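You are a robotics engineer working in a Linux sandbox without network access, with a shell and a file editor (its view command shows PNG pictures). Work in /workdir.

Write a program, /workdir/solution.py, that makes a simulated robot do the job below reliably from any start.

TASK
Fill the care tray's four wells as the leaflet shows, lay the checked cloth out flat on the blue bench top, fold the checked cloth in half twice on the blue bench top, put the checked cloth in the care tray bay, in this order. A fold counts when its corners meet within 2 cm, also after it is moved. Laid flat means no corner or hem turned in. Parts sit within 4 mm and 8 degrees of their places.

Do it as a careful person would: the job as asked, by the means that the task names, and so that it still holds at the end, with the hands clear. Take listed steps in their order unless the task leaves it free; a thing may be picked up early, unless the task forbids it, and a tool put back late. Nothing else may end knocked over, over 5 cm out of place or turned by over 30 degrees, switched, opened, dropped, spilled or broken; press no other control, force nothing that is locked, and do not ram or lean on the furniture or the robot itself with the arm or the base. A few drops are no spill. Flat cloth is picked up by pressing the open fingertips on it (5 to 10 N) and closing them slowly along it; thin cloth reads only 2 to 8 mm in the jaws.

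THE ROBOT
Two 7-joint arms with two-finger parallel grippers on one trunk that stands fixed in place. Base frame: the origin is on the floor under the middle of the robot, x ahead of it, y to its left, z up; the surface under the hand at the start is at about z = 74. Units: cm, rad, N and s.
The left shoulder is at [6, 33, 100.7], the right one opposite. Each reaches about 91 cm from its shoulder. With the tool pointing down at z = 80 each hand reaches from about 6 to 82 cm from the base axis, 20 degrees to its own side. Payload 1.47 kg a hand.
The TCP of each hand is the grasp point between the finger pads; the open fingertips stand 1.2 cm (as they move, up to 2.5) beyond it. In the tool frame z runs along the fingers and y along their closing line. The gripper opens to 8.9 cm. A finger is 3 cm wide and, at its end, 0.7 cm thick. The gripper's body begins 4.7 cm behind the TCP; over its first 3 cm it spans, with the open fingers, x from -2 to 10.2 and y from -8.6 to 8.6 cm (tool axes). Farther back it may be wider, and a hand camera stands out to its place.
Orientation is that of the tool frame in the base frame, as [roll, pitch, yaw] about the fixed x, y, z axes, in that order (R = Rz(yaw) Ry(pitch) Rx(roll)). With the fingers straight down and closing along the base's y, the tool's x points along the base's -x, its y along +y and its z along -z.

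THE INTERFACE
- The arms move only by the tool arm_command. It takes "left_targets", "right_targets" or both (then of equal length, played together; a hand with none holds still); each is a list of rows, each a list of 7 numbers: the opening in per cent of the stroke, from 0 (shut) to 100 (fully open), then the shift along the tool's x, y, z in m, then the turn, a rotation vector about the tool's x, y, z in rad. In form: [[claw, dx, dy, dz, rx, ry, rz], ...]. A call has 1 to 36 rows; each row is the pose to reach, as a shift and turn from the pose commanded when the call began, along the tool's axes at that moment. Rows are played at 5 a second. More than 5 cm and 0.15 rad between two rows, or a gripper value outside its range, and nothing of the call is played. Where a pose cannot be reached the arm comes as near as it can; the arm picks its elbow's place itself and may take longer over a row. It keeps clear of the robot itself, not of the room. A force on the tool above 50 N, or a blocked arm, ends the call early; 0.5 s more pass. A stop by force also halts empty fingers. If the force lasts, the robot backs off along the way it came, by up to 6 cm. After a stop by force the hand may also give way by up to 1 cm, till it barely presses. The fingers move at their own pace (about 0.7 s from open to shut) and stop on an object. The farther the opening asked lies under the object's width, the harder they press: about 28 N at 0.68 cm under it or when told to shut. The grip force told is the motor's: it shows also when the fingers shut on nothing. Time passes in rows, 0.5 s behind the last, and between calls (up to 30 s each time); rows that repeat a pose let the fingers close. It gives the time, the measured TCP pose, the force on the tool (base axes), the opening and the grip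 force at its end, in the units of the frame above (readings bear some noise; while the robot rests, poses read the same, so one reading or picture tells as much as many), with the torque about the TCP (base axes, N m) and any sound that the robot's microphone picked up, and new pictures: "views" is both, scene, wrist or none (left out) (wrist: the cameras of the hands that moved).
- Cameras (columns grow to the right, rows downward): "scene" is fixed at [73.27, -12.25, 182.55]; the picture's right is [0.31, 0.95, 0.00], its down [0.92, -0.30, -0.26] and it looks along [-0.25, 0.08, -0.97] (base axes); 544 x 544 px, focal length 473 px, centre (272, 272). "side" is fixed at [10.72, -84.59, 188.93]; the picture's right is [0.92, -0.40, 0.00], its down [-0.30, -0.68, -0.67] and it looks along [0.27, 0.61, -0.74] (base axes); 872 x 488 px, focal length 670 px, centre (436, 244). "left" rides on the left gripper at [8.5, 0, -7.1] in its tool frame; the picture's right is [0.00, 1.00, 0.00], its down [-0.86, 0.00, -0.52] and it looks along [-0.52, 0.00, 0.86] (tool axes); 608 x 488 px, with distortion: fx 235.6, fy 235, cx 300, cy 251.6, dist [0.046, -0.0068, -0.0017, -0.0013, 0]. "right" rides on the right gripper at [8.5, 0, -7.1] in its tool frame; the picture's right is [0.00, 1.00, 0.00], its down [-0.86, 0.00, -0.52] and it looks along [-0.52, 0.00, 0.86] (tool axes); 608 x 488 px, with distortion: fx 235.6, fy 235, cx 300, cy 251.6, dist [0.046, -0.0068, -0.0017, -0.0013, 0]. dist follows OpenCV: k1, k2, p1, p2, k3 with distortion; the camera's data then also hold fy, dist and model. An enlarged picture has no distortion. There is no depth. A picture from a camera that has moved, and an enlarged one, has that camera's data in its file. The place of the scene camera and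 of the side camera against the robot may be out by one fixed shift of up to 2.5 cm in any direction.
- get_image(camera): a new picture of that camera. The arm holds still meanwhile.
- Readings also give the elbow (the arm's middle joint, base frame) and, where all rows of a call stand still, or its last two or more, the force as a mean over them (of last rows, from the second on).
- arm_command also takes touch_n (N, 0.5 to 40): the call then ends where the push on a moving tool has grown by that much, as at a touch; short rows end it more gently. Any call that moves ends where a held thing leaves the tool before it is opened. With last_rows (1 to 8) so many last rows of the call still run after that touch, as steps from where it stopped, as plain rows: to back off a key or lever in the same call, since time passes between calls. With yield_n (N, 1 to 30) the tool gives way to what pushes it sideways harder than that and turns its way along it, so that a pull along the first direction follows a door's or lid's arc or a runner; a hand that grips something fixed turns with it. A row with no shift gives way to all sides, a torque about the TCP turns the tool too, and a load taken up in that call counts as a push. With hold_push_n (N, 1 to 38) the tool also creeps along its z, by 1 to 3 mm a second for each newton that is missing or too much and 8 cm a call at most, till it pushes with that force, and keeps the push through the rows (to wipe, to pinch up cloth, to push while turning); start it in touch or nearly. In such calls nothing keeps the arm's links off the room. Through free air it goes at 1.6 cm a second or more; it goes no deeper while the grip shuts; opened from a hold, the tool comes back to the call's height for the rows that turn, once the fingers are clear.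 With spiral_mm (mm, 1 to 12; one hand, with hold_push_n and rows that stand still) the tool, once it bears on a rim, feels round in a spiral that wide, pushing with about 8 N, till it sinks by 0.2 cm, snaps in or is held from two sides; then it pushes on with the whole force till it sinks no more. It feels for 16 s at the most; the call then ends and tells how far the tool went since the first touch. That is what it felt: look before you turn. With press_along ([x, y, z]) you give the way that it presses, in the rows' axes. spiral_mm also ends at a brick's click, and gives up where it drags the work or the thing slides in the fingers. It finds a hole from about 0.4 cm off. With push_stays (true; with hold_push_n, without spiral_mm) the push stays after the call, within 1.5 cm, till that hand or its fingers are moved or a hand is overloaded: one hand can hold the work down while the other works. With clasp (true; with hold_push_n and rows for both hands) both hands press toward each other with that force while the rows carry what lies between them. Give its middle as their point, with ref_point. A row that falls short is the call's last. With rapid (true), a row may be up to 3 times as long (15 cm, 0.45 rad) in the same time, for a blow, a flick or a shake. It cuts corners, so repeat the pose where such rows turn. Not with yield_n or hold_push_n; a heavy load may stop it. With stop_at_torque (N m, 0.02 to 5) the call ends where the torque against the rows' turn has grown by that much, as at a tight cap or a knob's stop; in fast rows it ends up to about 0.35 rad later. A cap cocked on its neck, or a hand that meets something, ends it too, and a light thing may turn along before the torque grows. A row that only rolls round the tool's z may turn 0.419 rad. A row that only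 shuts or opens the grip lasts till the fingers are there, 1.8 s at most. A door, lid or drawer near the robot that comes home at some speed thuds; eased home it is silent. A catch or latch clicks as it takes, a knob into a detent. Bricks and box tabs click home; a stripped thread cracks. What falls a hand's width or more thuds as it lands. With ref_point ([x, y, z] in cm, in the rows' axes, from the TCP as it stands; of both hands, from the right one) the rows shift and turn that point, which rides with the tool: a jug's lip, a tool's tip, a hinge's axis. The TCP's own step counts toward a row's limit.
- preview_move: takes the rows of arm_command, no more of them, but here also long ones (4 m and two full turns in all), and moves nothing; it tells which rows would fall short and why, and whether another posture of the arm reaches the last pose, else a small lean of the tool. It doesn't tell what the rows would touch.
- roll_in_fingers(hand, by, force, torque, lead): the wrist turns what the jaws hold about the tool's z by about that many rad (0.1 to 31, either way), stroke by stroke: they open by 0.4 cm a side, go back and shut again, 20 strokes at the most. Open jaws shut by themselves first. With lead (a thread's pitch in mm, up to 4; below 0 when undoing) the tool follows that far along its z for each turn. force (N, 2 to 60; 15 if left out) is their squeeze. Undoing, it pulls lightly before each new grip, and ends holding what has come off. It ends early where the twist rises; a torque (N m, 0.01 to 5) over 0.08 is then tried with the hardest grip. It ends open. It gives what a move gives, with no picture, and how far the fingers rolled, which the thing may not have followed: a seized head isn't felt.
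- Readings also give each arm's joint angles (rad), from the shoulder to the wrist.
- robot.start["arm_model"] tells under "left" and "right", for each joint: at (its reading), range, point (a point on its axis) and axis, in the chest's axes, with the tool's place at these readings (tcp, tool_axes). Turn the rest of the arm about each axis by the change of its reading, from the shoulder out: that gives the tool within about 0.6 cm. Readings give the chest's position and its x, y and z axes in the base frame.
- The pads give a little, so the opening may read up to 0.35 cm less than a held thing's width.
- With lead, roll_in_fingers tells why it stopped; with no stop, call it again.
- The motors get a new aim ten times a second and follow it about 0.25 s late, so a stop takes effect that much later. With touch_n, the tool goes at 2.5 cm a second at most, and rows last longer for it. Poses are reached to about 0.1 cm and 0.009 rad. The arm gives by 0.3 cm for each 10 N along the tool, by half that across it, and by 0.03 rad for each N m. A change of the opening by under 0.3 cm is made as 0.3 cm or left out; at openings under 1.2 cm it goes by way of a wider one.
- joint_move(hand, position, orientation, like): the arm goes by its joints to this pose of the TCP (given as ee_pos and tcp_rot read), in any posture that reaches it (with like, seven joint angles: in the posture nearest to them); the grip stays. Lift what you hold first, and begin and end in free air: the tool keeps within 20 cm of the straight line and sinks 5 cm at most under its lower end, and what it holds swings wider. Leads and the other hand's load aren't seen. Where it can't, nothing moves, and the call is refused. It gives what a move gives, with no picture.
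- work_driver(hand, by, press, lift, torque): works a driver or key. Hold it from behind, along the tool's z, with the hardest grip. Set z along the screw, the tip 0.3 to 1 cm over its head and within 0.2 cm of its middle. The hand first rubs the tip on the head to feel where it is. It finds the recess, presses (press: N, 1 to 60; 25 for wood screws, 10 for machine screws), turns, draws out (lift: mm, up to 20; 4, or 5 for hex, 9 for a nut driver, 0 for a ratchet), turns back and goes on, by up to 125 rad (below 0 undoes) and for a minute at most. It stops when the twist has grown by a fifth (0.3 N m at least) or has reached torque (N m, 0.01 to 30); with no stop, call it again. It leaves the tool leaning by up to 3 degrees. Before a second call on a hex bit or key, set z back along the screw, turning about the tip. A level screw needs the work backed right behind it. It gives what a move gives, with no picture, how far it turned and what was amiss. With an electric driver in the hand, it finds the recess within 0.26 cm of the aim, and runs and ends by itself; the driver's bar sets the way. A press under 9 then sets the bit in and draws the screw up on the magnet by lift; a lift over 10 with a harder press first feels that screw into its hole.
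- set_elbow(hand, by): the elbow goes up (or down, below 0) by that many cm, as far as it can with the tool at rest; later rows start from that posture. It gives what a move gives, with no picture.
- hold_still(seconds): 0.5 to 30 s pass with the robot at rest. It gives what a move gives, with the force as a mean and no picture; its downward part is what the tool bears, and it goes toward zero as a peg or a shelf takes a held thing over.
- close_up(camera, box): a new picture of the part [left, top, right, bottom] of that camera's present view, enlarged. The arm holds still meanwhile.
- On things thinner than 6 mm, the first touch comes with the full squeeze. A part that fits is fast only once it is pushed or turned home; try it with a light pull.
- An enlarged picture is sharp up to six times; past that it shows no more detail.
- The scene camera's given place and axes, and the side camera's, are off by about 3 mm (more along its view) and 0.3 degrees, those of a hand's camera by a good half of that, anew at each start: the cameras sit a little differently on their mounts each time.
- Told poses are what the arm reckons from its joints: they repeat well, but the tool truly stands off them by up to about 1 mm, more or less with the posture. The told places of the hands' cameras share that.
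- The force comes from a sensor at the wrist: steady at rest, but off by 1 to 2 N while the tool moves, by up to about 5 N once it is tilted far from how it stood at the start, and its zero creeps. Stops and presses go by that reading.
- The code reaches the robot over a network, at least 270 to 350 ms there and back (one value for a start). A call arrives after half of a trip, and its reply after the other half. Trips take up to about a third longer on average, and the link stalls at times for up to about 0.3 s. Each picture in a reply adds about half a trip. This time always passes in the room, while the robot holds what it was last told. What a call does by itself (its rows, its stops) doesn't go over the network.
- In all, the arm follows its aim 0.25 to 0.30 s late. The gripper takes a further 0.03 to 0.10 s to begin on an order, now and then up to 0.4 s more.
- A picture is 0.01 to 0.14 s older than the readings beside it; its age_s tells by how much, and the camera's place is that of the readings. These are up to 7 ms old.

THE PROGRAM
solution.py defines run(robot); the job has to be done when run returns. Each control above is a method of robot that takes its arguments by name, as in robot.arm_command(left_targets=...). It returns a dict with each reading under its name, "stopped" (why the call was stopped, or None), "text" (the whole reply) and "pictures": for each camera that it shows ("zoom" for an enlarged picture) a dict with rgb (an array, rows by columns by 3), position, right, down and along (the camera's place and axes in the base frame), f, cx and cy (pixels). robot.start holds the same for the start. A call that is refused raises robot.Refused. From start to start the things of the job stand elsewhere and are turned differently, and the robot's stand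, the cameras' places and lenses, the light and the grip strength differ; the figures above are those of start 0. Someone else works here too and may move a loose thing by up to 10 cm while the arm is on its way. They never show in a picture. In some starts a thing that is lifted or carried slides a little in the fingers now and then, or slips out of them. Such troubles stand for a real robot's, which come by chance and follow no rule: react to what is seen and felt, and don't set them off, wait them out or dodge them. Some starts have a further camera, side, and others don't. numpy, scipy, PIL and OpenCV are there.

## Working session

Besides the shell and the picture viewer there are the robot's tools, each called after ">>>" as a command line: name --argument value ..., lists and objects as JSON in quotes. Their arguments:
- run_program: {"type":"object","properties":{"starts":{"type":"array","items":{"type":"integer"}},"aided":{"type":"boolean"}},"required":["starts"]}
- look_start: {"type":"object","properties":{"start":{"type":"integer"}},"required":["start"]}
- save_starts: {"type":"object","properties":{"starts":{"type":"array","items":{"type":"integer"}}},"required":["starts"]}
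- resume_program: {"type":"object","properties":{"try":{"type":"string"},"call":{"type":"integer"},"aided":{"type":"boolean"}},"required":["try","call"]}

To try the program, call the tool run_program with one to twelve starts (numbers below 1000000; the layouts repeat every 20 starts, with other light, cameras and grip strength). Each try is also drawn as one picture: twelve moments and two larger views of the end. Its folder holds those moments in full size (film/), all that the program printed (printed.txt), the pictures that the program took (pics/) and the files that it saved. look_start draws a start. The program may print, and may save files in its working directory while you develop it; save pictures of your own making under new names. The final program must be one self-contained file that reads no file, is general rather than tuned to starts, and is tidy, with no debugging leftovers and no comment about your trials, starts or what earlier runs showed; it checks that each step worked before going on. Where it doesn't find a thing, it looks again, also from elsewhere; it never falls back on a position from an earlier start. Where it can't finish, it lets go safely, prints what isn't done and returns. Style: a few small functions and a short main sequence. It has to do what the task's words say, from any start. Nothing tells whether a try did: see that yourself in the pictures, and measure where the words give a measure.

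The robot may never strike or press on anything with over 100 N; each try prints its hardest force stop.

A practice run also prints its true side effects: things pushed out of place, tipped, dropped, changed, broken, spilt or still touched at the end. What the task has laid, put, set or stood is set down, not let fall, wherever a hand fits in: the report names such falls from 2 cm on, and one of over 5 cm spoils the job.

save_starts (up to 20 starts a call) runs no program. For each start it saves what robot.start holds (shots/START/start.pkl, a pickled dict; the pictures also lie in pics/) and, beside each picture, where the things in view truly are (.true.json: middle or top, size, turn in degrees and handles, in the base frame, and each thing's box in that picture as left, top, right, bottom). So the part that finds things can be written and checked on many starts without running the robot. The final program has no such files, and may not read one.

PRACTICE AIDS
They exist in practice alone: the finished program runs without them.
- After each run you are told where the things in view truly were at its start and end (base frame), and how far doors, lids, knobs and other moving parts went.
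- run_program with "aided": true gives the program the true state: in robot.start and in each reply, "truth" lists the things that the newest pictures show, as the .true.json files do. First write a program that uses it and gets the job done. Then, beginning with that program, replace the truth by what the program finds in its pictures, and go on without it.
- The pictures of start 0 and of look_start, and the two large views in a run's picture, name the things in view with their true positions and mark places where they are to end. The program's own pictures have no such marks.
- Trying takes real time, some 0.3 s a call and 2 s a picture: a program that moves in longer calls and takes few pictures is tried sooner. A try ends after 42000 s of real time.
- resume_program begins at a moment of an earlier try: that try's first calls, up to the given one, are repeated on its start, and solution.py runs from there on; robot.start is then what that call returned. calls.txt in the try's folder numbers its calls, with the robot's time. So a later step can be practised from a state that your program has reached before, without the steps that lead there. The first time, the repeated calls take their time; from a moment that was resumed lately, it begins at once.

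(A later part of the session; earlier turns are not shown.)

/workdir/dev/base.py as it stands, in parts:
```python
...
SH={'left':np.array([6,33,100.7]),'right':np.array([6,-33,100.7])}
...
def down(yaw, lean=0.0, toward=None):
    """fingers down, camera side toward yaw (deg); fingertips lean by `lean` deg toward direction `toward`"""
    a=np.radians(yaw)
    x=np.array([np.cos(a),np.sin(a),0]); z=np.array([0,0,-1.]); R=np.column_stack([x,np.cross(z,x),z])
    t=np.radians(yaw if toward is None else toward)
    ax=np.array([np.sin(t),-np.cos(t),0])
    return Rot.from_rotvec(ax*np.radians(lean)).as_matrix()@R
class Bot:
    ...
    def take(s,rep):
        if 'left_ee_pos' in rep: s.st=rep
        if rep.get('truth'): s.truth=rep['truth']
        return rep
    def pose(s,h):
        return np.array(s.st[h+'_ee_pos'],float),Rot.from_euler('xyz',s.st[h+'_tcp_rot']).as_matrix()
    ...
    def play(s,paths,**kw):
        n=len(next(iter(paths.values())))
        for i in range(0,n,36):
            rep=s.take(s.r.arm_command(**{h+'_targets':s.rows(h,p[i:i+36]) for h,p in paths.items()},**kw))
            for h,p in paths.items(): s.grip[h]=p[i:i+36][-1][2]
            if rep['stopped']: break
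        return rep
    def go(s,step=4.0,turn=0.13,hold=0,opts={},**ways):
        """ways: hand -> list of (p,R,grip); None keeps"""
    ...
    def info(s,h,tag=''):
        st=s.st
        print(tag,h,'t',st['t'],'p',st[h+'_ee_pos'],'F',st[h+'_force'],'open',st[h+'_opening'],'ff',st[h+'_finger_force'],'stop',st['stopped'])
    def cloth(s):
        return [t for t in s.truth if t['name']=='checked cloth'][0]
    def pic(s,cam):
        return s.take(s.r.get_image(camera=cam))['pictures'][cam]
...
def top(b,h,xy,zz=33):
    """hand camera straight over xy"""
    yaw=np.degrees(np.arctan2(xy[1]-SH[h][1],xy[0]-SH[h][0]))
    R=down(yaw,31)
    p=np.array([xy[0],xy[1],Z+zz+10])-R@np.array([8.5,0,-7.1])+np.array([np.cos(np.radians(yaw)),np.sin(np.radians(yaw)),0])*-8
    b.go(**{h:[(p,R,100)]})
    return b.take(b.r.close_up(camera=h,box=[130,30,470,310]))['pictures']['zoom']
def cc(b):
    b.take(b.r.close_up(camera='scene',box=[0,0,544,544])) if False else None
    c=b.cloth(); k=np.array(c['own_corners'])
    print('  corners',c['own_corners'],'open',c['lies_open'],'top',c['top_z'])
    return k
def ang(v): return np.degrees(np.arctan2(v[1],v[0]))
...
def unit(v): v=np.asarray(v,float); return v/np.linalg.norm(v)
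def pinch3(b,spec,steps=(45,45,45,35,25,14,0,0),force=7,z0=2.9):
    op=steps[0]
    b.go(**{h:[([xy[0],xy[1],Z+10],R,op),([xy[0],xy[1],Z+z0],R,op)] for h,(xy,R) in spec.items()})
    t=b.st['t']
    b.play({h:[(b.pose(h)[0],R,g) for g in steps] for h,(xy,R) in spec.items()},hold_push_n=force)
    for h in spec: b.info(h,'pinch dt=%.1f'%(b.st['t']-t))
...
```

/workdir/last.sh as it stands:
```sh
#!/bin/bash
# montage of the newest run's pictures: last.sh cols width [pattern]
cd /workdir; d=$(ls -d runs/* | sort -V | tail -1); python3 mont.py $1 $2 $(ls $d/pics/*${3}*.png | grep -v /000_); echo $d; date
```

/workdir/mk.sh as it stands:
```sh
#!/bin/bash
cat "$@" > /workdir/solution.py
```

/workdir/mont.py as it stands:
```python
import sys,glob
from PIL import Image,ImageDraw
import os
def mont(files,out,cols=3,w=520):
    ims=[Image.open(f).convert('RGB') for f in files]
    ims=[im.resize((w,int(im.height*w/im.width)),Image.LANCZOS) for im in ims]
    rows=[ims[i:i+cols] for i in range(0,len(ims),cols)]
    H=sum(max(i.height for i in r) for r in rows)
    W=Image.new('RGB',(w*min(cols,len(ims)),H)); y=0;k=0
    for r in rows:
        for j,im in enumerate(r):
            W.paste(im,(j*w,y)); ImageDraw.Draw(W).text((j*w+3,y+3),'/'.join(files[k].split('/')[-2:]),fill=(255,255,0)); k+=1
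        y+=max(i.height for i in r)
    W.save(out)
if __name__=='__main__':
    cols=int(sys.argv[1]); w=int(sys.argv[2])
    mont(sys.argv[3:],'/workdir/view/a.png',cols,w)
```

>>> resume_program --try "008_start0" --call 61 --aided true

```text
start 0: the program ran to its end; ended at 225 s after 32 calls; force stops 0; side effects: none; picture: runs/010_start0/film.png
truly, at the start (base frame, cm): flax oil bottle middle [57.7, -36.8, 78.9], turned -12.0 degrees; wax tin middle [56.4, -3.4, 75.7], turned 177.0 degrees; scouring salt jar middle [47.9, -3.6, 77.5], turned -53.0 degrees; pot brush middle [53.1, -12.7, 77.5], turned 180.0 degrees; checked cloth middle [46.1, 40.6, 75.6], its own corners [[41.1, 45.5, 74.1], [33.6, 39.7, 74.9], [54.0, 40.8, 74.1], [52.5, 50.4, 74.1]], 29% lying open; blue bench top top [53.0, 5.0, 74.0], turned -90.0 degrees; care tray bay top [33.5, -28.0, 74.6], turned -90.0 degrees; care tray middle [36.6, -28.0, 75.4], turned -90.0 degrees; leaflet middle [75.8, -27.3, 87.3], turned -89.0 degrees
truly, at the end (base frame, cm): flax oil bottle middle [57.7, -36.8, 78.9], turned -12.0 degrees; wax tin middle [56.4, -3.4, 75.7], turned 177.0 degrees; scouring salt jar middle [47.9, -3.6, 77.5], turned -53.0 degrees; pot brush middle [53.1, -12.7, 77.5], turned 180.0 degrees; checked cloth middle [49.9, 18.3, 74.2], its own corners [[37.5, 37.4, 74.1], [30.1, 5.6, 74.1], [62.8, 0.3, 74.7], [62.0, 30.5, 76.3]], 93% lying open; blue bench top top [53.0, 5.0, 74.0], turned -90.0 degrees; care tray bay top [33.5, -28.0, 74.6], turned -90.0 degrees; care tray middle [36.6, -28.0, 75.4], turned -90.0 degrees; leaflet middle [75.8, -27.3, 87.3], turned -89.0 degrees
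  corners [[40.1, 37.1, 74.1], [33.8, 4.5, 74.1], [66.4, 2.9, 74.7], [63.4, 30.8, 74.3]] open 0.85 top 76.8
pinch dt=7.3 left t 175.7 p [40.55, 35.24, 76.63] F [-0.9, -1.4, 7.2] open 0.0 ff 22.7 stop None
pinch dt=7.3 right t 175.7 p [34.94, 6.33, 76.65] F [0.4, 1.6, 6.2] open 0.16 ff 0.9 stop None
 left t 178.2 p [40.31, 35.13, 80.91] F [-0.2, -0.1, 0.0] open 0.0 ff 22.3 stop stopped in row 3 (left hand): the held thing left the tool; the commanded pose is now the measured one
 right t 178.2 p [36.04, 6.06, 80.67] F [0.1, -0.2, -0.1] open 0.0 ff 23.5 stop stopped in row 3 (left hand): the held thing left the tool; the commanded pose is now the measured one
  corners [[38.7, 37.1, 74.1], [31.9, 5.1, 74.1], [64.6, 1.4, 74.6], [62.5, 30.6, 76.3]] open 0.89 top 77.6
 left t 189.8 p [64.95, 34.63, 76.98] F [0.1, 0.1, 0.3] open 0.0 ff 22.2 stop None
 right t 189.8 p [64.96, 5.56, 77.02] F [-0.5, 0.5, 0.2] open 0.0 ff 23.0 stop None
  corners [[38.7, 37.1, 74.1], [31.9, 5.1, 74.1], [64.6, 1.4, 74.6], [62.5, 30.6, 76.2]] open 0.89 top 77.6
  corners [[38.7, 37.1, 74.1], [31.9, 5.1, 74.1], [64.6, 1.4, 74.6], [62.5, 30.6, 76.2]] open 0.89 top 77.6
pinch dt=3.1 left t 210.9 p [37.94, 35.56, 76.6] F [0.0, 1.4, 6.1] open 0.0 ff 22.5 stop None
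pinch dt=3.1 right t 210.9 p [31.76, 6.94, 76.61] F [0.6, -0.6, 7.3] open 0.0 ff 23.1 stop None
  corners [[37.9, 37.3, 74.1], [30.3, 5.6, 74.1], [62.8, 0.3, 74.6], [62.0, 30.5, 76.3]] open 0.92 top 76.7
  corners [[37.5, 37.4, 74.1], [30.1, 5.6, 74.1], [62.8, 0.3, 74.7], [62.0, 30.5, 76.3]] open 0.93 top 76.7
  corners [[37.5, 37.4, 74.1], [30.1, 5.6, 74.1], [62.8, 0.3, 74.7], [62.0, 30.5, 76.3]] open 0.93 top 76.7
  corners [[37.5, 37.4, 74.1], [30.1, 5.6, 74.1], [62.8, 0.3, 74.7], [62.0, 30.5, 76.3]] open 0.93 top 76.7
```

```bash
/workdir/last.sh 5 310
```

```text
runs/010_start0
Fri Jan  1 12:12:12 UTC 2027
```

View /workdir/view/a.png

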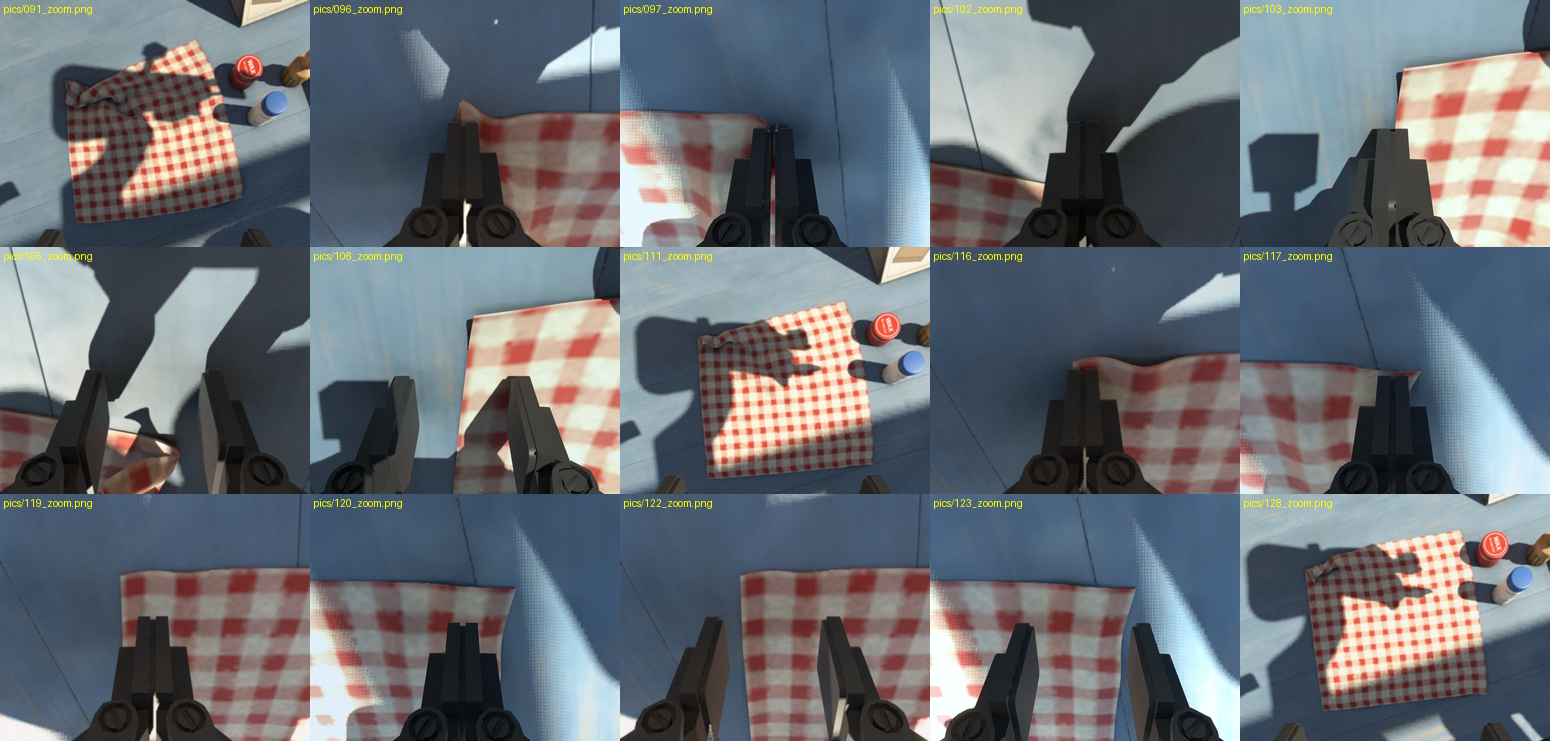

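```bash
cd /workdir; cat > dev/e1.py <<'EOF'
def run(robot):
    b=Bot(robot)
    trials=[(45,0.7,5,7),(45,0.7,15,7),(35,0.7,5,7),(35,0.7,12,7),(25,0.7,5,7),(45,-0.7,5,7),(45,-0.7,15,7),(45,0.0,15,7),(45,0.7,15,10),(45,0.7,15,5),(35,0.7,12,10),(60,0.7,15,7),(45,0.7,45,7)]
    first=True
    for op,ins,st,F in trials:
        k=np.array(b.cloth()['own_corners'])[:,:2]
        e=unit(k[0]-k[1]); n=np.array([e[1],-e[0]])  # n points into the cloth
        c=ins+op*0.0888/2
        spec={'left':(k[0]-1.7*e+c*n,down(ang(e))),'right':(k[1]+1.7*e+c*n,down(ang(-e)))}
        if first: b.go(left=[([*spec['left'][0],Z+20],spec['left'][1],op)],right=[([*spec['right'][0],Z+20],spec['right'][1],op)]); first=False
        b.go(**{h:[([xy[0],xy[1],Z+6],R,op),([xy[0],xy[1],Z+2.9],R,op)] for h,(xy,R) in spec.items()})
        steps=[op]*3+[g for g in np.arange(op-st,9,-st)]+[0]
        t=b.st['t']
        b.play({h:[(b.pose(h)[0],R,g) for g in steps] for h,(xy,R) in spec.items()},hold_push_n=F)
        s1=[(b.st[h+'_opening'],b.st[h+'_finger_force'],b.st[h+'_force'][2]) for h in spec]; dt=b.st['t']-t
        b.go(step=1.5,**{h:[([*(xy-1.5*n),Z+8],R,0)] for h,(xy,R) in spec.items()})
        k2=np.array(b.cloth()['own_corners'])
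        print((op,ins,st,F),'dt %.1f'%dt,s1,'|',[(b.st[h+'_opening'],b.st[h+'_finger_force']) for h in spec],'z',k2[:2,2],'rel',[round(float((k2[i,:2]-b.pose(h)[0][:2])@n),1) for i,h in enumerate(spec)],bool(b.st['stopped']))
        b.go(step=1.5,**{h:[([*(xy-1.0*n),Z+3.2],R,0)] for h,(xy,R) in spec.items()})
        b.go(**{h:[(None,None,55)] for h in spec})
        b.go(**{h:[([*(xy-1.0*n),Z+6],R,55)] for h,(xy,R) in spec.items()})
        print('      after',b.cloth()['own_corners'][:2])
EOF
./mk.sh dev/base.py dev/kin.py dev/e1.py
```

```text
(no output)
```

>>> resume_program --try "008_start0" --call 61 --aided true

```text
start 0: the program ran to its end; ended at 356 s after 79 calls; force stops 0; side effects: none; picture: runs/011_start0/film.png
truly, at the start (base frame, cm): flax oil bottle middle [57.7, -36.8, 78.9], turned -12.0 degrees; wax tin middle [56.4, -3.4, 75.7], turned 177.0 degrees; scouring salt jar middle [47.9, -3.6, 77.5], turned -53.0 degrees; pot brush middle [53.1, -12.7, 77.5], turned 180.0 degrees; checked cloth middle [46.1, 40.6, 75.6], its own corners [[41.1, 45.5, 74.1], [33.6, 39.7, 74.9], [54.0, 40.8, 74.1], [52.5, 50.4, 74.1]], 29% lying open; blue bench top top [53.0, 5.0, 74.0], turned -90.0 degrees; care tray bay top [33.5, -28.0, 74.6], turned -90.0 degrees; care tray middle [36.6, -28.0, 75.4], turned -90.0 degrees; leaflet middle [75.8, -27.3, 87.3], turned -89.0 degrees
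truly, at the end (base frame, cm): flax oil bottle middle [57.7, -36.8, 78.9], turned -12.0 degrees; wax tin middle [56.4, -3.4, 75.7], turned 177.0 degrees; scouring salt jar middle [47.9, -3.6, 77.5], turned -53.0 degrees; pot brush middle [53.1, -12.7, 77.5], turned 180.0 degrees; checked cloth middle [31.7, 14.4, 74.8], its own corners [[33.1, 31.1, 74.2], [22.7, 10.6, 74.1], [28.7, -5.3, 74.6], [50.5, 17.6, 75.4]], 54% lying open; blue bench top top [53.0, 5.0, 74.0], turned -90.0 degrees; care tray bay top [33.5, -28.0, 74.6], turned -90.0 degrees; care tray middle [36.6, -28.0, 75.4], turned -90.0 degrees
(45, 0.7, 5, 7) dt 5.1 [(0.24, 28.3, 5.3), (0.24, 27.6, 6.9)] | [(0.24, 28.2), (0.24, 28.3)] z [77.7 77.3] rel [-0.9, -0.2] False
      after [[40.5, 36.9, 74.5], [34.1, 4.1, 74.2]]
(45, 0.7, 15, 7) dt 7.3 [(0.0, 22.6, 6.8), (0.36, 7.2, 8.4)] | [(0.0, 23.4), (0.28, 5.0)] z [75.  75.9] rel [-1.5, -1.2] True
      after [[40.4, 35.9, 75.0], [32.5, 5.5, 74.1]]
(35, 0.7, 5, 7) dt 8.5 [(0.0, 0.6, 7.0), (0.32, 10.2, 6.4)] | [(0.0, 0.0), (0.32, 8.9)] z [75.  75.6] rel [-1.2, -1.0] True
      after [[40.4, 35.4, 74.9], [30.4, 6.0, 74.1]]
(35, 0.7, 12, 7) dt 7.7 [(0.0, 17.3, 7.4), (0.36, 9.2, 7.0)] | [(0.0, 17.2), (0.32, 7.8)] z [75.  77.8] rel [-1.0, -1.3] False
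      after [[39.8, 34.8, 75.0], [28.5, 6.7, 74.1]]
(25, 0.7, 5, 7) dt 7.6 [(0.0, 1.7, 8.7), (0.28, 17.4, 7.3)] | [(0.0, 0.5), (0.24, 27.6)] z [74.9 75.8] rel [-0.8, -0.7] True
      after [[39.8, 34.8, 74.9], [27.3, 7.6, 74.1]]
(45, -0.7, 5, 7) dt 9.4 [(0.8, 22.0, 4.0), (0.24, 14.0, 7.5)] | [(0.8, 22.0), (0.24, 13.8)] z [80.2 80.2] rel [-0.4, -0.0] False
      after [[37.8, 36.0, 74.6], [26.2, 9.0, 74.1]]
(45, -0.7, 15, 7) dt 3.7 [(0.84, 19.6, 9.3), (0.28, 27.6, 6.5)] | [(0.84, 19.6), (0.24, 27.9)] z [80.4 77.2] rel [-0.4, 0.8] False
      after [[35.6, 37.0, 74.5], [26.1, 9.1, 74.9]]
(45, 0.0, 15, 7) dt 7.6 [(0.32, 5.3, 6.9), (0.32, 5.3, 7.0)] | [(0.28, 3.5), (0.28, 4.1)] z [79.5 77.6] rel [-0.1, -0.3] False
      after [[34.3, 37.1, 74.5], [24.9, 9.0, 74.1]]
(45, 0.7, 15, 10) dt 7.5 [(0.0, 22.5, 13.9), (0.32, 14.1, 10.5)] | [(0.0, 22.7), (0.32, 13.7)] z [74.2 75.6] rel [-1.1, -0.0] True
      after [[34.4, 36.0, 74.2], [25.7, 9.0, 74.5]]
(45, 0.7, 15, 5) dt 7.9 [(0.0, 22.7, 4.5), (0.48, 5.7, 5.7)] | [(0.0, 22.5), (0.44, 4.3)] z [74.2 77.5] rel [-1.2, -1.3] False
      after [[33.8, 34.8, 74.2], [25.0, 9.4, 74.1]]
(35, 0.7, 12, 10) dt 7.7 [(0.16, 2.2, 10.2), (0.36, 27.7, 8.9)] | [(0.08, 0.1), (0.36, 27.8)] z [74.3 74.6] rel [-0.8, -0.9] True
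      after [[33.8, 34.1, 74.3], [23.6, 9.9, 74.2]]
(60, 0.7, 15, 7) dt 8.1 [(0.0, 22.6, 6.9), (0.48, 6.7, 6.2)] | [(0.0, 22.4), (0.48, 6.5)] z [74.3 76. ] rel [-1.0, -1.0] False
      after [[33.7, 32.1, 74.3], [23.6, 10.4, 74.1]]
(45, 0.7, 45, 7) dt 6.5 [(0.08, 1.5, 6.9), (0.48, 6.5, 7.0)] | [(0.04, 0.1), (0.4, 5.8)] z [74.2 76.8] rel [-1.2, -1.2] False
      after [[33.1, 31.1, 74.2], [22.7, 10.6, 74.1]]
```

```bash
cd /workdir; d=$(ls -d runs/* | sort -V | tail -1); head -8 $d/printed.txt
```

```text
(45, 0.7, 5, 7) dt 5.1 [(0.24, 28.3, 5.3), (0.24, 27.6, 6.9)] | [(0.24, 28.2), (0.24, 28.3)] z [77.7 77.3] rel [-0.9, -0.2] False
      after [[40.5, 36.9, 74.5], [34.1, 4.1, 74.2]]
(45, 0.7, 15, 7) dt 7.3 [(0.0, 22.6, 6.8), (0.36, 7.2, 8.4)] | [(0.0, 23.4), (0.28, 5.0)] z [75.  75.9] rel [-1.5, -1.2] True
      after [[40.4, 35.9, 75.0], [32.5, 5.5, 74.1]]
(35, 0.7, 5, 7) dt 8.5 [(0.0, 0.6, 7.0), (0.32, 10.2, 6.4)] | [(0.0, 0.0), (0.32, 8.9)] z [75.  75.6] rel [-1.2, -1.0] True
      after [[40.4, 35.4, 74.9], [30.4, 6.0, 74.1]]
(35, 0.7, 12, 7) dt 7.7 [(0.0, 17.3, 7.4), (0.36, 9.2, 7.0)] | [(0.0, 17.2), (0.32, 7.8)] z [75.  77.8] rel [-1.0, -1.3] False
      after [[39.8, 34.8, 75.0], [28.5, 6.7, 74.1]]
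```

```bash
cd /workdir
ls runs/011_start0/film
```

```text
00_162s.png
01_174s.png
02_188s.png
03_218s.png
04_233s.png
05_250s.png
06_265s.png
07_280s.png
08_295s.png
09_328s.png
10_349s.png
11_356s.png
```

View /workdir/runs/011_start0/film.png

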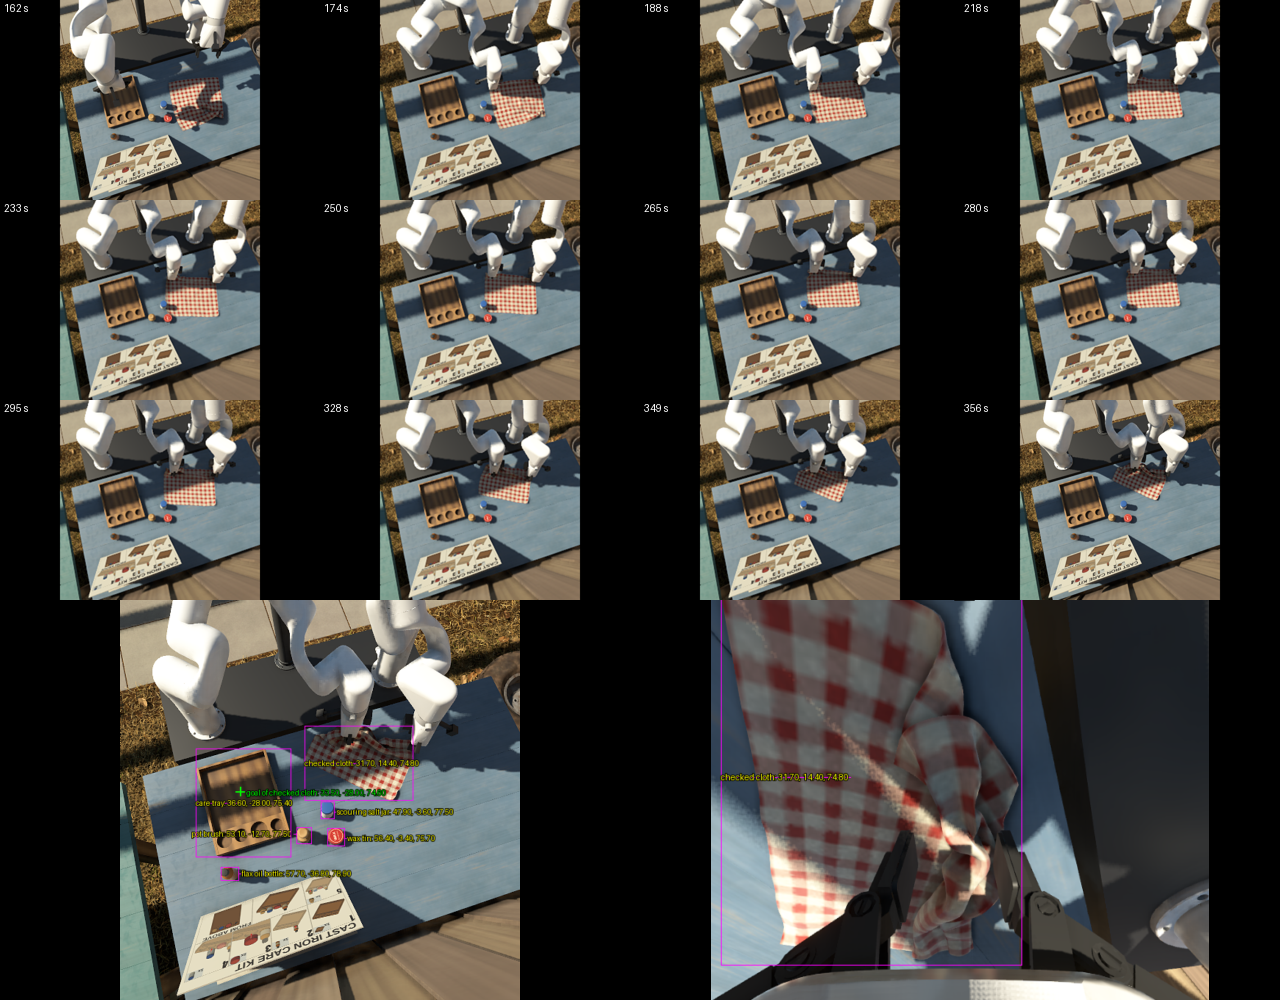

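```bash
cd /workdir; cat > dev/e1.py <<'EOF'
def run(robot):
    b=Bot(robot)
    k=np.array(b.cloth()['own_corners'])[:,:2]
    e=unit(k[0]-k[1]); n=np.array([e[1],-e[0]])  # n points into the cloth
    op=45
    spec={'left':(k[0]-1.7*e+(2+1.0)*n,down(ang(e))),'right':(k[1]+1.7*e+(2-0.1)*n,down(ang(-e)))}
    b.go(left=[([*spec['left'][0],Z+20],spec['left'][1],op)],right=[([*spec['right'][0],Z+20],spec['right'][1],op)])
    b.go(**{h:[([xy[0],xy[1],Z+6],R,op),([xy[0],xy[1],Z+2.9],R,op)] for h,(xy,R) in spec.items()})
    def shot():
        for h in spec: b.take(robot.close_up(camera=h,box=[220,215,380,335]))
        k2=np.array(b.cloth()['own_corners'])
        print(b.st['t'],[(b.st[h+'_opening'],b.st[h+'_finger_force'],b.st[h+'_force'][2],b.st[h+'_ee_pos'][2]) for h in spec],'z',k2[:2,2],'rel',[round(float((k2[i,:2]-b.pose(h)[0][:2])@n),1) for i,h in enumerate(spec)],b.st['stopped'])
    for steps in ([45]*4,[40,35,30],[25,20,15],[10,0]):
        b.play({h:[(b.pose(h)[0],R,g) for g in steps] for h,(xy,R) in spec.items()},hold_push_n=7); shot()
    b.go(step=1.0,**{h:[([*(xy-1.0*n),Z+8],R,0)] for h,(xy,R) in spec.items()}); shot()
EOF
./mk.sh dev/base.py dev/kin.py dev/e1.py
```

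```text
(no output)
```

>>> resume_program --try "008_start0" --call 61 --aided true

```text
start 0: the program ran to its end; ended at 183 s after 17 calls; force stops 0; side effects: oiling cloth is still touched; picture: runs/012_start0/film.png
truly, at the start (base frame, cm): flax oil bottle middle [57.7, -36.8, 78.9], turned -12.0 degrees; wax tin middle [56.4, -3.4, 75.7], turned 177.0 degrees; scouring salt jar middle [47.9, -3.6, 77.5], turned -53.0 degrees; pot brush middle [53.1, -12.7, 77.5], turned 180.0 degrees; checked cloth middle [46.1, 40.6, 75.6], its own corners [[41.1, 45.5, 74.1], [33.6, 39.7, 74.9], [54.0, 40.8, 74.1], [52.5, 50.4, 74.1]], 29% lying open; blue bench top top [53.0, 5.0, 74.0], turned -90.0 degrees; care tray bay top [33.5, -28.0, 74.6], turned -90.0 degrees; care tray middle [36.6, -28.0, 75.4], turned -90.0 degrees; leaflet middle [75.8, -27.3, 87.3], turned -89.0 degrees
truly, at the end (base frame, cm): flax oil bottle middle [57.7, -36.8, 78.9], turned -12.0 degrees; wax tin middle [56.4, -3.4, 75.7], turned 177.0 degrees; scouring salt jar middle [47.9, -3.6, 77.5], turned -53.0 degrees; pot brush middle [53.1, -12.7, 77.5], turned 180.0 degrees; checked cloth middle [49.8, 18.9, 75.3], its own corners [[40.9, 37.1, 77.9], [34.0, 6.0, 77.9], [63.1, 1.6, 74.7], [67.6, 31.9, 75.5]], 85% lying open; blue bench top top [53.0, 5.0, 74.0], turned -90.0 degrees; care tray bay top [33.5, -28.0, 74.6], turned -90.0 degrees; care tray middle [36.6, -28.0, 75.4], turned -90.0 degrees
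170.2 [(4.04, 0.4, 6.3, 76.6), (4.04, 1.2, 8.7, 76.57)] z [74.1 74.1] rel [-2.9, -2.0] None
172.9 [(2.52, 0.0, 5.6, 76.69), (2.6, 1.9, 7.1, 76.68)] z [74.1 74.1] rel [-2.2, -1.3] None
175.8 [(1.28, 0.0, 5.2, 76.7), (1.24, 1.1, 6.3, 76.67)] z [74.1 74. ] rel [-1.6, -0.8] None
178.6 [(0.24, 27.6, 7.8, 76.64), (0.24, 25.3, 7.1, 76.64)] z [74.1 74. ] rel [-1.4, -0.3] None
181.7 [(0.24, 27.6, -0.1, 81.71), (0.24, 26.6, -0.1, 81.57)] z [77.9 77.9] rel [-1.1, -0.9] None
```

```bash
cd /workdir; d=$(ls -d runs/* | sort -V | tail -1); f=($(ls $d/pics/*zoom.png | tail -10)); python3 mont.py 5 310 ${f[0]} ${f[2]} ${f[4]} ${f[6]} ${f[8]} ${f[1]} ${f[3]} ${f[5]} ${f[7]} ${f[9]}
```

```text
(no output)
```

View /workdir/view/a.png

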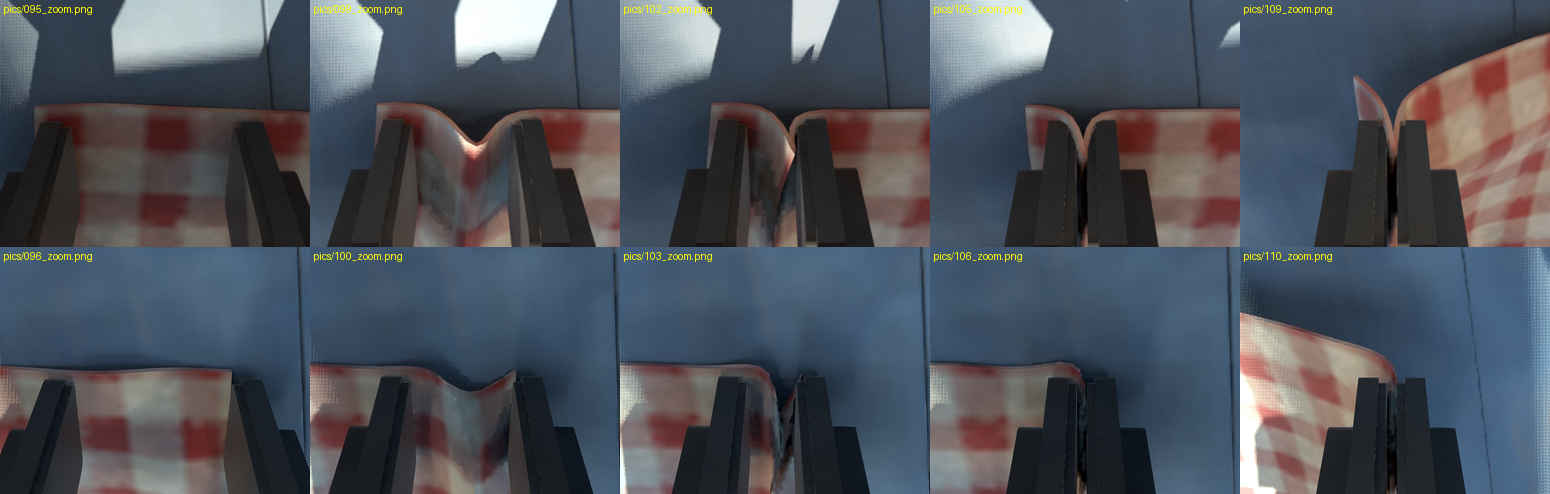

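```bash
cd /workdir; cat >> dev/base.py <<'EOF'
SLOW=(45,45,45,40,35,30,25,20,15,10,0)
def fz(b,hs=('left','right')):
    for h in hs: b.take(b.r.close_up(camera=h,box=[200,190,400,340]))
EOF
cat > dev/e1.py <<'EOF'
def run(robot):
    b=Bot(robot)
    k=cc(b)[:,:2]; m=k.mean(0)
    e=unit(k[0]-k[1]); n=np.array([e[1],-e[0]])  # n points into the cloth
    spec={'left':(k[0]-1.7*e+2.4*n,down(ang(e))),'right':(k[1]+1.7*e+2.4*n,down(ang(-e)))}
    b.go(left=[([*spec['left'][0],Z+20],spec['left'][1],45)],right=[([*spec['right'][0],Z+20],spec['right'][1],45)])
    pinch3(b,spec,steps=SLOW)
    assert min(b.st['left_opening'],b.st['right_opening'])>0.1
    RL=down(90); RR=down(-90)
    def W(x,z,w=14.5,y=20,g=0): return ([x,y+w,Z+z],RL,g),([x,y-w,Z+z],RR,g)
    def both(pts,**kw):
        ws=[W(*p) for p in pts]
        return b.go(left=[w[0] for w in ws],right=[w[1] for w in ws],**kw)
    both([(40,20),(40,37),(27,37),(27,33.5)],step=2.5,hold=4); b.info('left'); b.info('right'); cc(b)
    both([(33,31),(58,7),(62,3.6),(65,3)],step=1.5); b.info('left'); b.info('right'); cc(b); fz(b)
    b.go(left=[(None,None,45)],right=[(None,None,45)],hold=2); fz(b)
    b.go(left=[([65,34.5,Z+15],)],right=[([63,5.5,Z+15],)]); 
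    b.go(right=[([45,-10,Z+25],down(-90),45)])
    top(b,'left',(50,20)); k=cc(b)[:,:2]
    assert b.cloth()['lies_open']>0.93
    # fold 1: far edge toward the robot
    e=unit(k[0]-k[1]); n=-np.array([e[1],-e[0]])
    spec={'left':(k[0]-1.7*e+2.4*n,down(ang(e))),'right':(k[1]+1.7*e+2.4*n,down(ang(-e)))}
    b.go(left=[([*spec['left'][0],Z+20],spec['left'][1],45)],right=[([*spec['right'][0],Z+20],spec['right'][1],45)])
    pinch3(b,spec,steps=SLOW); cc(b)
    ways={}
    for h,a,t in (('left',spec['left'][0],k[3]-1.7*e),('right',spec['right'][0],k[2]+1.7*e)):
        t=t-3.5*n
        ways[h]=[([*(a+(t-a)*f),Z+z],) for f,z in ((0.05,6),(0.25,12),(0.5,14),(0.75,11),(0.95,5.5),(1,3.5))]
    b.go(step=1.5,**ways); cc(b); fz(b); b.info('left'); b.info('right')
    b.go(left=[(None,None,45)],right=[(None,None,45)],hold=2); fz(b); cc(b)
    b.go(**{h:[(b.pose(h)[0]+[0,0,12],)] for h in ways})
    b.go(right=[([45,-10,Z+25],down(-90),45)])
    top(b,'left',(45,20)); k=cc(b)[:,:2]
EOF
./mk.sh dev/base.py dev/kin.py dev/e1.py
```

```text
(no output)
```

>>> resume_program --try "008_start0" --call 61 --aided true

```text
start 0: the program crashed; ended at 205 s after 14 calls; force stops 0; side effects: none; picture: runs/013_start0/film.png
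truly, at the start (base frame, cm): flax oil bottle middle [57.7, -36.8, 78.9], turned -12.0 degrees; wax tin middle [56.4, -3.4, 75.7], turned 177.0 degrees; scouring salt jar middle [47.9, -3.6, 77.5], turned -53.0 degrees; pot brush middle [53.1, -12.7, 77.5], turned 180.0 degrees; checked cloth middle [46.1, 40.6, 75.6], its own corners [[41.1, 45.5, 74.1], [33.6, 39.7, 74.9], [54.0, 40.8, 74.1], [52.5, 50.4, 74.1]], 29% lying open; blue bench top top [53.0, 5.0, 74.0], turned -90.0 degrees; care tray bay top [33.5, -28.0, 74.6], turned -90.0 degrees; care tray middle [36.6, -28.0, 75.4], turned -90.0 degrees; leaflet middle [75.8, -27.3, 87.3], turned -89.0 degrees
truly, at the end (base frame, cm): flax oil bottle middle [57.7, -36.8, 78.9], turned -12.0 degrees; wax tin middle [56.4, -3.4, 75.7], turned 177.0 degrees; scouring salt jar middle [47.9, -3.6, 77.5], turned -53.0 degrees; pot brush middle [53.1, -12.7, 77.5], turned 180.0 degrees; checked cloth middle [51.6, 18.6, 74.2], its own corners [[64.1, 36.2, 75.8], [63.3, 4.2, 74.3], [37.1, 1.6, 74.1], [35.1, 33.9, 74.1]], 87% lying open; blue bench top top [53.0, 5.0, 74.0], turned -90.0 degrees; care tray bay top [33.5, -28.0, 74.6], turned -90.0 degrees; care tray middle [36.6, -28.0, 75.4], turned -90.0 degrees; leaflet middle [75.8, -27.3, 87.3], turned -89.0 degrees
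  corners [[40.1, 37.1, 74.1], [33.8, 4.5, 74.1], [66.4, 2.9, 74.7], [63.4, 30.8, 74.3]] open 0.85 top 76.8
pinch dt=8.1 left t 176.8 p [42.29, 34.92, 76.64] F [-0.3, -2.0, 8.4] open 0.2 ff 14.8 stop None
pinch dt=8.1 right t 176.8 p [36.61, 5.87, 76.7] F [-0.6, -0.2, 6.8] open 0.88 ff 2.5 stop None
 left t 183.1 p [26.96, 34.55, 107.31] F [0.1, -0.1, -0.2] open 0.2 ff 14.5 stop None
 right t 183.1 p [26.98, 5.49, 107.11] F [-0.3, 0.0, -0.3] open 0.24 ff 13.9 stop None
  corners [[27.0, 36.4, 104.6], [26.6, 4.6, 103.1], [26.8, 2.8, 76.0], [26.2, 34.2, 74.8]] open 0.11 top 105.7
 left t 191.7 p [65.1, 34.6, 77.03] F [-0.1, -0.1, 0.4] open 0.2 ff 14.7 stop None
 right t 191.7 p [65.1, 5.61, 77.1] F [-0.4, 0.0, 1.5] open 0.2 ff 27.4 stop None
  corners [[65.1, 36.5, 74.3], [63.8, 4.5, 74.4], [37.1, 1.5, 74.1], [35.1, 33.9, 74.1]] open 0.85 top 75.6
  corners [[64.1, 36.2, 75.8], [63.3, 4.2, 74.3], [37.1, 1.6, 74.1], [35.1, 33.9, 74.1]] open 0.87 top 75.8
Traceback (most recent call last):
  File "solution.py", line 164, in run
    assert b.cloth()['lies_open']>0.93
           ^^^^^^^^^^^^^^^^^^^^^^^^^^^
AssertionError
```

```bash
/workdir/last.sh 4 340
```

```text
runs/013_start0
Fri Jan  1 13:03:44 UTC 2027
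```

View /workdir/view/a.png

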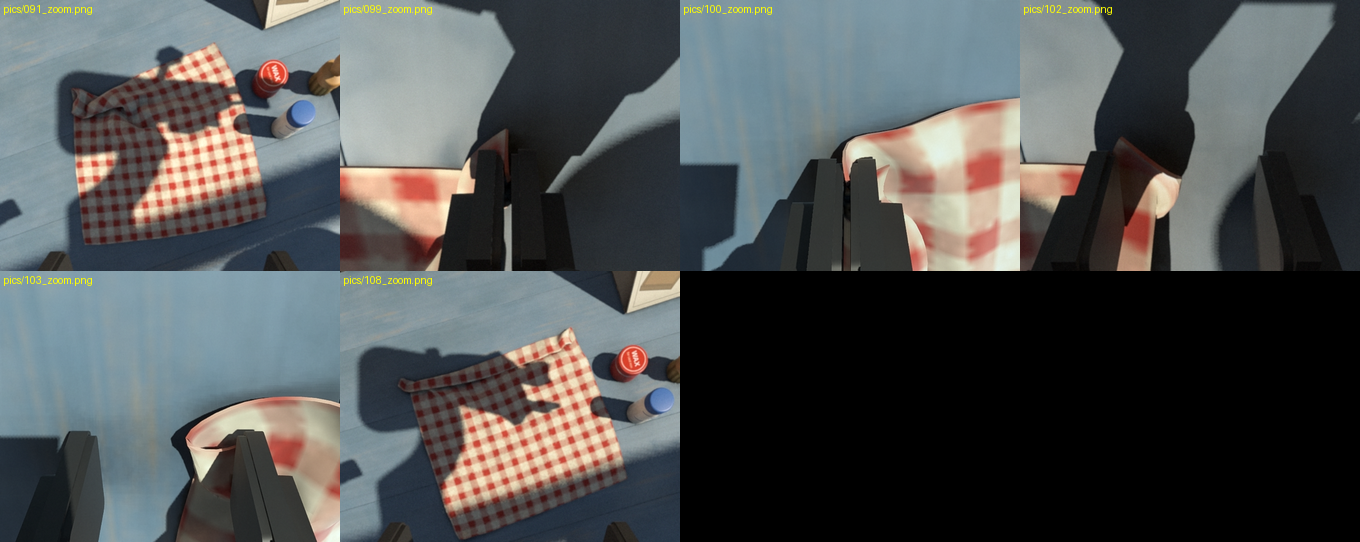

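```bash
cd /workdir
cat >> dev/base.py <<'EOF'
TIP=2.5
def aim(h,tip,yaw,g=0,spread=0,base=None):
    """waypoint with the fingertips at tip; leans outward as far as reach needs"""
    tip=np.asarray(tip,float); d=tip-SH[h]; r=np.hypot(d[0],d[1])
    for lam in np.radians(np.arange(0,66,1.0)):
        if np.hypot(r-27.2*np.sin(lam)-7.6*np.cos(lam), d[2]+27.2*np.cos(lam)-7.6*np.sin(lam))<62.5: break
    R=down(yaw,spread,yaw+180)
    R=down(0,np.degrees(lam),ang(d))@down(0).T@R
    return (tip-TIP*R[:,2],R,g)
def pair(b,pts,half,y,spread=0,**kw):
    return b.go(left=[aim('left',[x,y+half,Z+z],90,0,spread) for x,z in pts],right=[aim('right',[x,y-half,Z+z],-90,0,spread) for x,z in pts],**kw)
def tip(b,h):
    p,R=b.pose(h); return p+TIP*R[:,2]
def letgo(b,hs=('left','right'),up=10):
    b.go(**{h:[(None,None,25),(None,None,50)] for h in hs},hold=1)
    b.go(step=2,**{h:[(b.pose(h)[0]+[0,0,up],)] for h in hs})
EOF
cat > dev/e1.py <<'EOF'
def edge(b,kl,kr):
    e=unit(kl-kr); n=np.array([e[1],-e[0]])  # n points into the cloth
    spec={'left':(kl-1.7*e+2.4*n,down(ang(e))),'right':(kr+1.7*e+2.4*n,down(ang(-e)))}
    b.go(left=[([*spec['left'][0],Z+15],spec['left'][1],45)],right=[([*spec['right'][0],Z+15],spec['right'][1],45)])
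    pinch3(b,spec,steps=SLOW+(0,),force=6)
    assert min(b.st['left_opening'],b.st['right_opening'])>0.1
    return np.linalg.norm(spec['left'][0]-spec['right'][0])/2
def run(robot):
    b=Bot(robot)
    k=cc(b)[:,:2]
    w=edge(b,k[0],k[1])-0.1
    pair(b,[(40,6),(46,20),(58,32),(70,32),(70,29.5)],w,20,step=2.5,hold=4); b.info('left'); b.info('right'); cc(b)
    pair(b,[(64,27),(38,4),(34,1.2),(30,0.5)],w,20,step=1.5); cc(b); fz(b)
    letgo(b)
    b.go(right=[([45,-10,Z+25],down(-90),45)])
    top(b,'left',(45,20)); k=cc(b)[:,:2]
    assert b.cloth()['lies_open']>0.93
    w=edge(b,k[0],k[1])-0.1
    pair(b,[(32,6),(36,20),(40,32),(29,32),(29,29.5)],w,20,step=2.5,hold=4); cc(b)
    pair(b,[(35,27),(54,11),(58,9)],w,20,step=1.5); k=cc(b); b.pic('left'); b.pic('right')
    x=(k[2,0]+k[3,0])/2; y=(k[2,1]+k[3,1])/2
    pair(b,[(x+20,13),(x+13,13),(x+6,7),(x+3,2.5),(x+2.4,0.8)],w,y,step=1.5); cc(b); fz(b)
    letgo(b)
    b.go(right=[([45,-10,Z+25],down(-90),45)])
    top(b,'left',(40,20)); k=cc(b)[:,:2]
EOF
./mk.sh dev/base.py dev/kin.py dev/e1.py
```

```text
(no output)
```

>>> resume_program --try "008_start0" --call 61 --aided true

```text
start 0: the program crashed; ended at 204 s after 12 calls; force stops 0; side effects: none; picture: runs/014_start0/film.png
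truly, at the start (base frame, cm): flax oil bottle middle [57.7, -36.8, 78.9], turned -12.0 degrees; wax tin middle [56.4, -3.4, 75.7], turned 177.0 degrees; scouring salt jar middle [47.9, -3.6, 77.5], turned -53.0 degrees; pot brush middle [53.1, -12.7, 77.5], turned 180.0 degrees; checked cloth middle [46.1, 40.6, 75.6], its own corners [[41.1, 45.5, 74.1], [33.6, 39.7, 74.9], [54.0, 40.8, 74.1], [52.5, 50.4, 74.1]], 29% lying open; blue bench top top [53.0, 5.0, 74.0], turned -90.0 degrees; care tray bay top [33.5, -28.0, 74.6], turned -90.0 degrees; care tray middle [36.6, -28.0, 75.4], turned -90.0 degrees; leaflet middle [75.8, -27.3, 87.3], turned -89.0 degrees
truly, at the end (base frame, cm): flax oil bottle middle [57.7, -36.8, 78.9], turned -12.0 degrees; wax tin middle [56.4, -3.4, 75.7], turned 177.0 degrees; scouring salt jar middle [47.9, -3.6, 77.5], turned -53.0 degrees; pot brush middle [53.1, -12.7, 77.5], turned 180.0 degrees; checked cloth middle [42.4, 20.0, 74.2], its own corners [[30.0, 36.4, 74.8], [28.8, 5.4, 74.1], [58.4, 4.4, 74.7], [57.4, 36.4, 75.4]], 86% lying open; blue bench top top [53.0, 5.0, 74.0], turned -90.0 degrees; care tray bay top [33.5, -28.0, 74.6], turned -90.0 degrees; care tray middle [36.6, -28.0, 75.4], turned -90.0 degrees; leaflet middle [75.8, -27.3, 87.3], turned -89.0 degrees
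  corners [[40.1, 37.1, 74.1], [33.8, 4.5, 74.1], [66.4, 2.9, 74.7], [63.4, 30.8, 74.3]] open 0.85 top 76.8
pinch dt=9.7 left t 178.0 p [42.23, 35.04, 76.65] F [-0.6, -0.6, 6.4] open 0.24 ff 12.6 stop None
pinch dt=9.7 right t 178.0 p [36.72, 5.77, 76.78] F [0.1, 0.3, 6.6] open 0.28 ff 9.6 stop None
 left t 184.2 p [69.8, 34.86, 105.68] F [0.1, -0.2, -0.1] open 0.24 ff 12.4 stop None
 right t 184.2 p [69.04, 4.74, 105.39] F [-0.1, -0.2, -0.1] open 0.28 ff 9.7 stop None
  corners [[69.9, 36.6, 102.8], [69.8, 3.9, 100.9], [72.0, 5.0, 74.8], [71.7, 35.6, 74.9]] open 0.07 top 104.3
  corners [[30.0, 36.6, 74.1], [28.8, 5.0, 74.1], [58.4, 4.4, 74.6], [57.4, 36.4, 75.4]] open 0.85 top 75.8
  corners [[30.0, 36.4, 74.8], [28.8, 5.4, 74.1], [58.4, 4.4, 74.7], [57.4, 36.4, 75.4]] open 0.86 top 75.9
Traceback (most recent call last):
  File "solution.py", line 177, in run
    assert b.cloth()['lies_open']>0.93
           ^^^^^^^^^^^^^^^^^^^^^^^^^^^
AssertionError
```

```bash
/workdir/last.sh 5 310
```

```text
runs/014_start0
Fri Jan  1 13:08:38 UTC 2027
```

View /workdir/view/a.png

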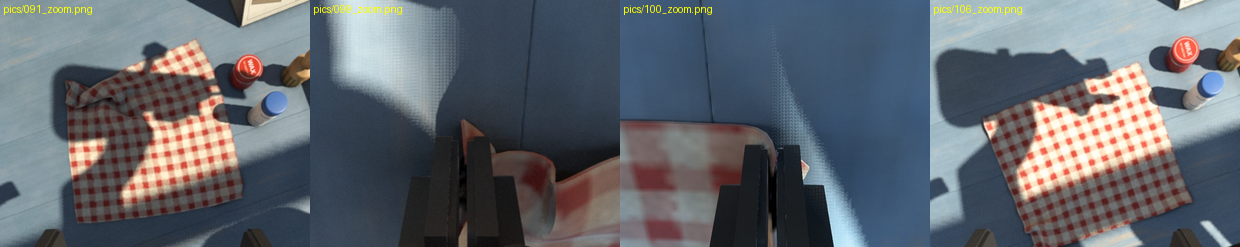

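```bash
cd /workdir; python3 mont.py 2 700 runs/014_start0/pics/106_zoom.png runs/014_start0/pics/099_zoom.png
```

```text
(no output)
```

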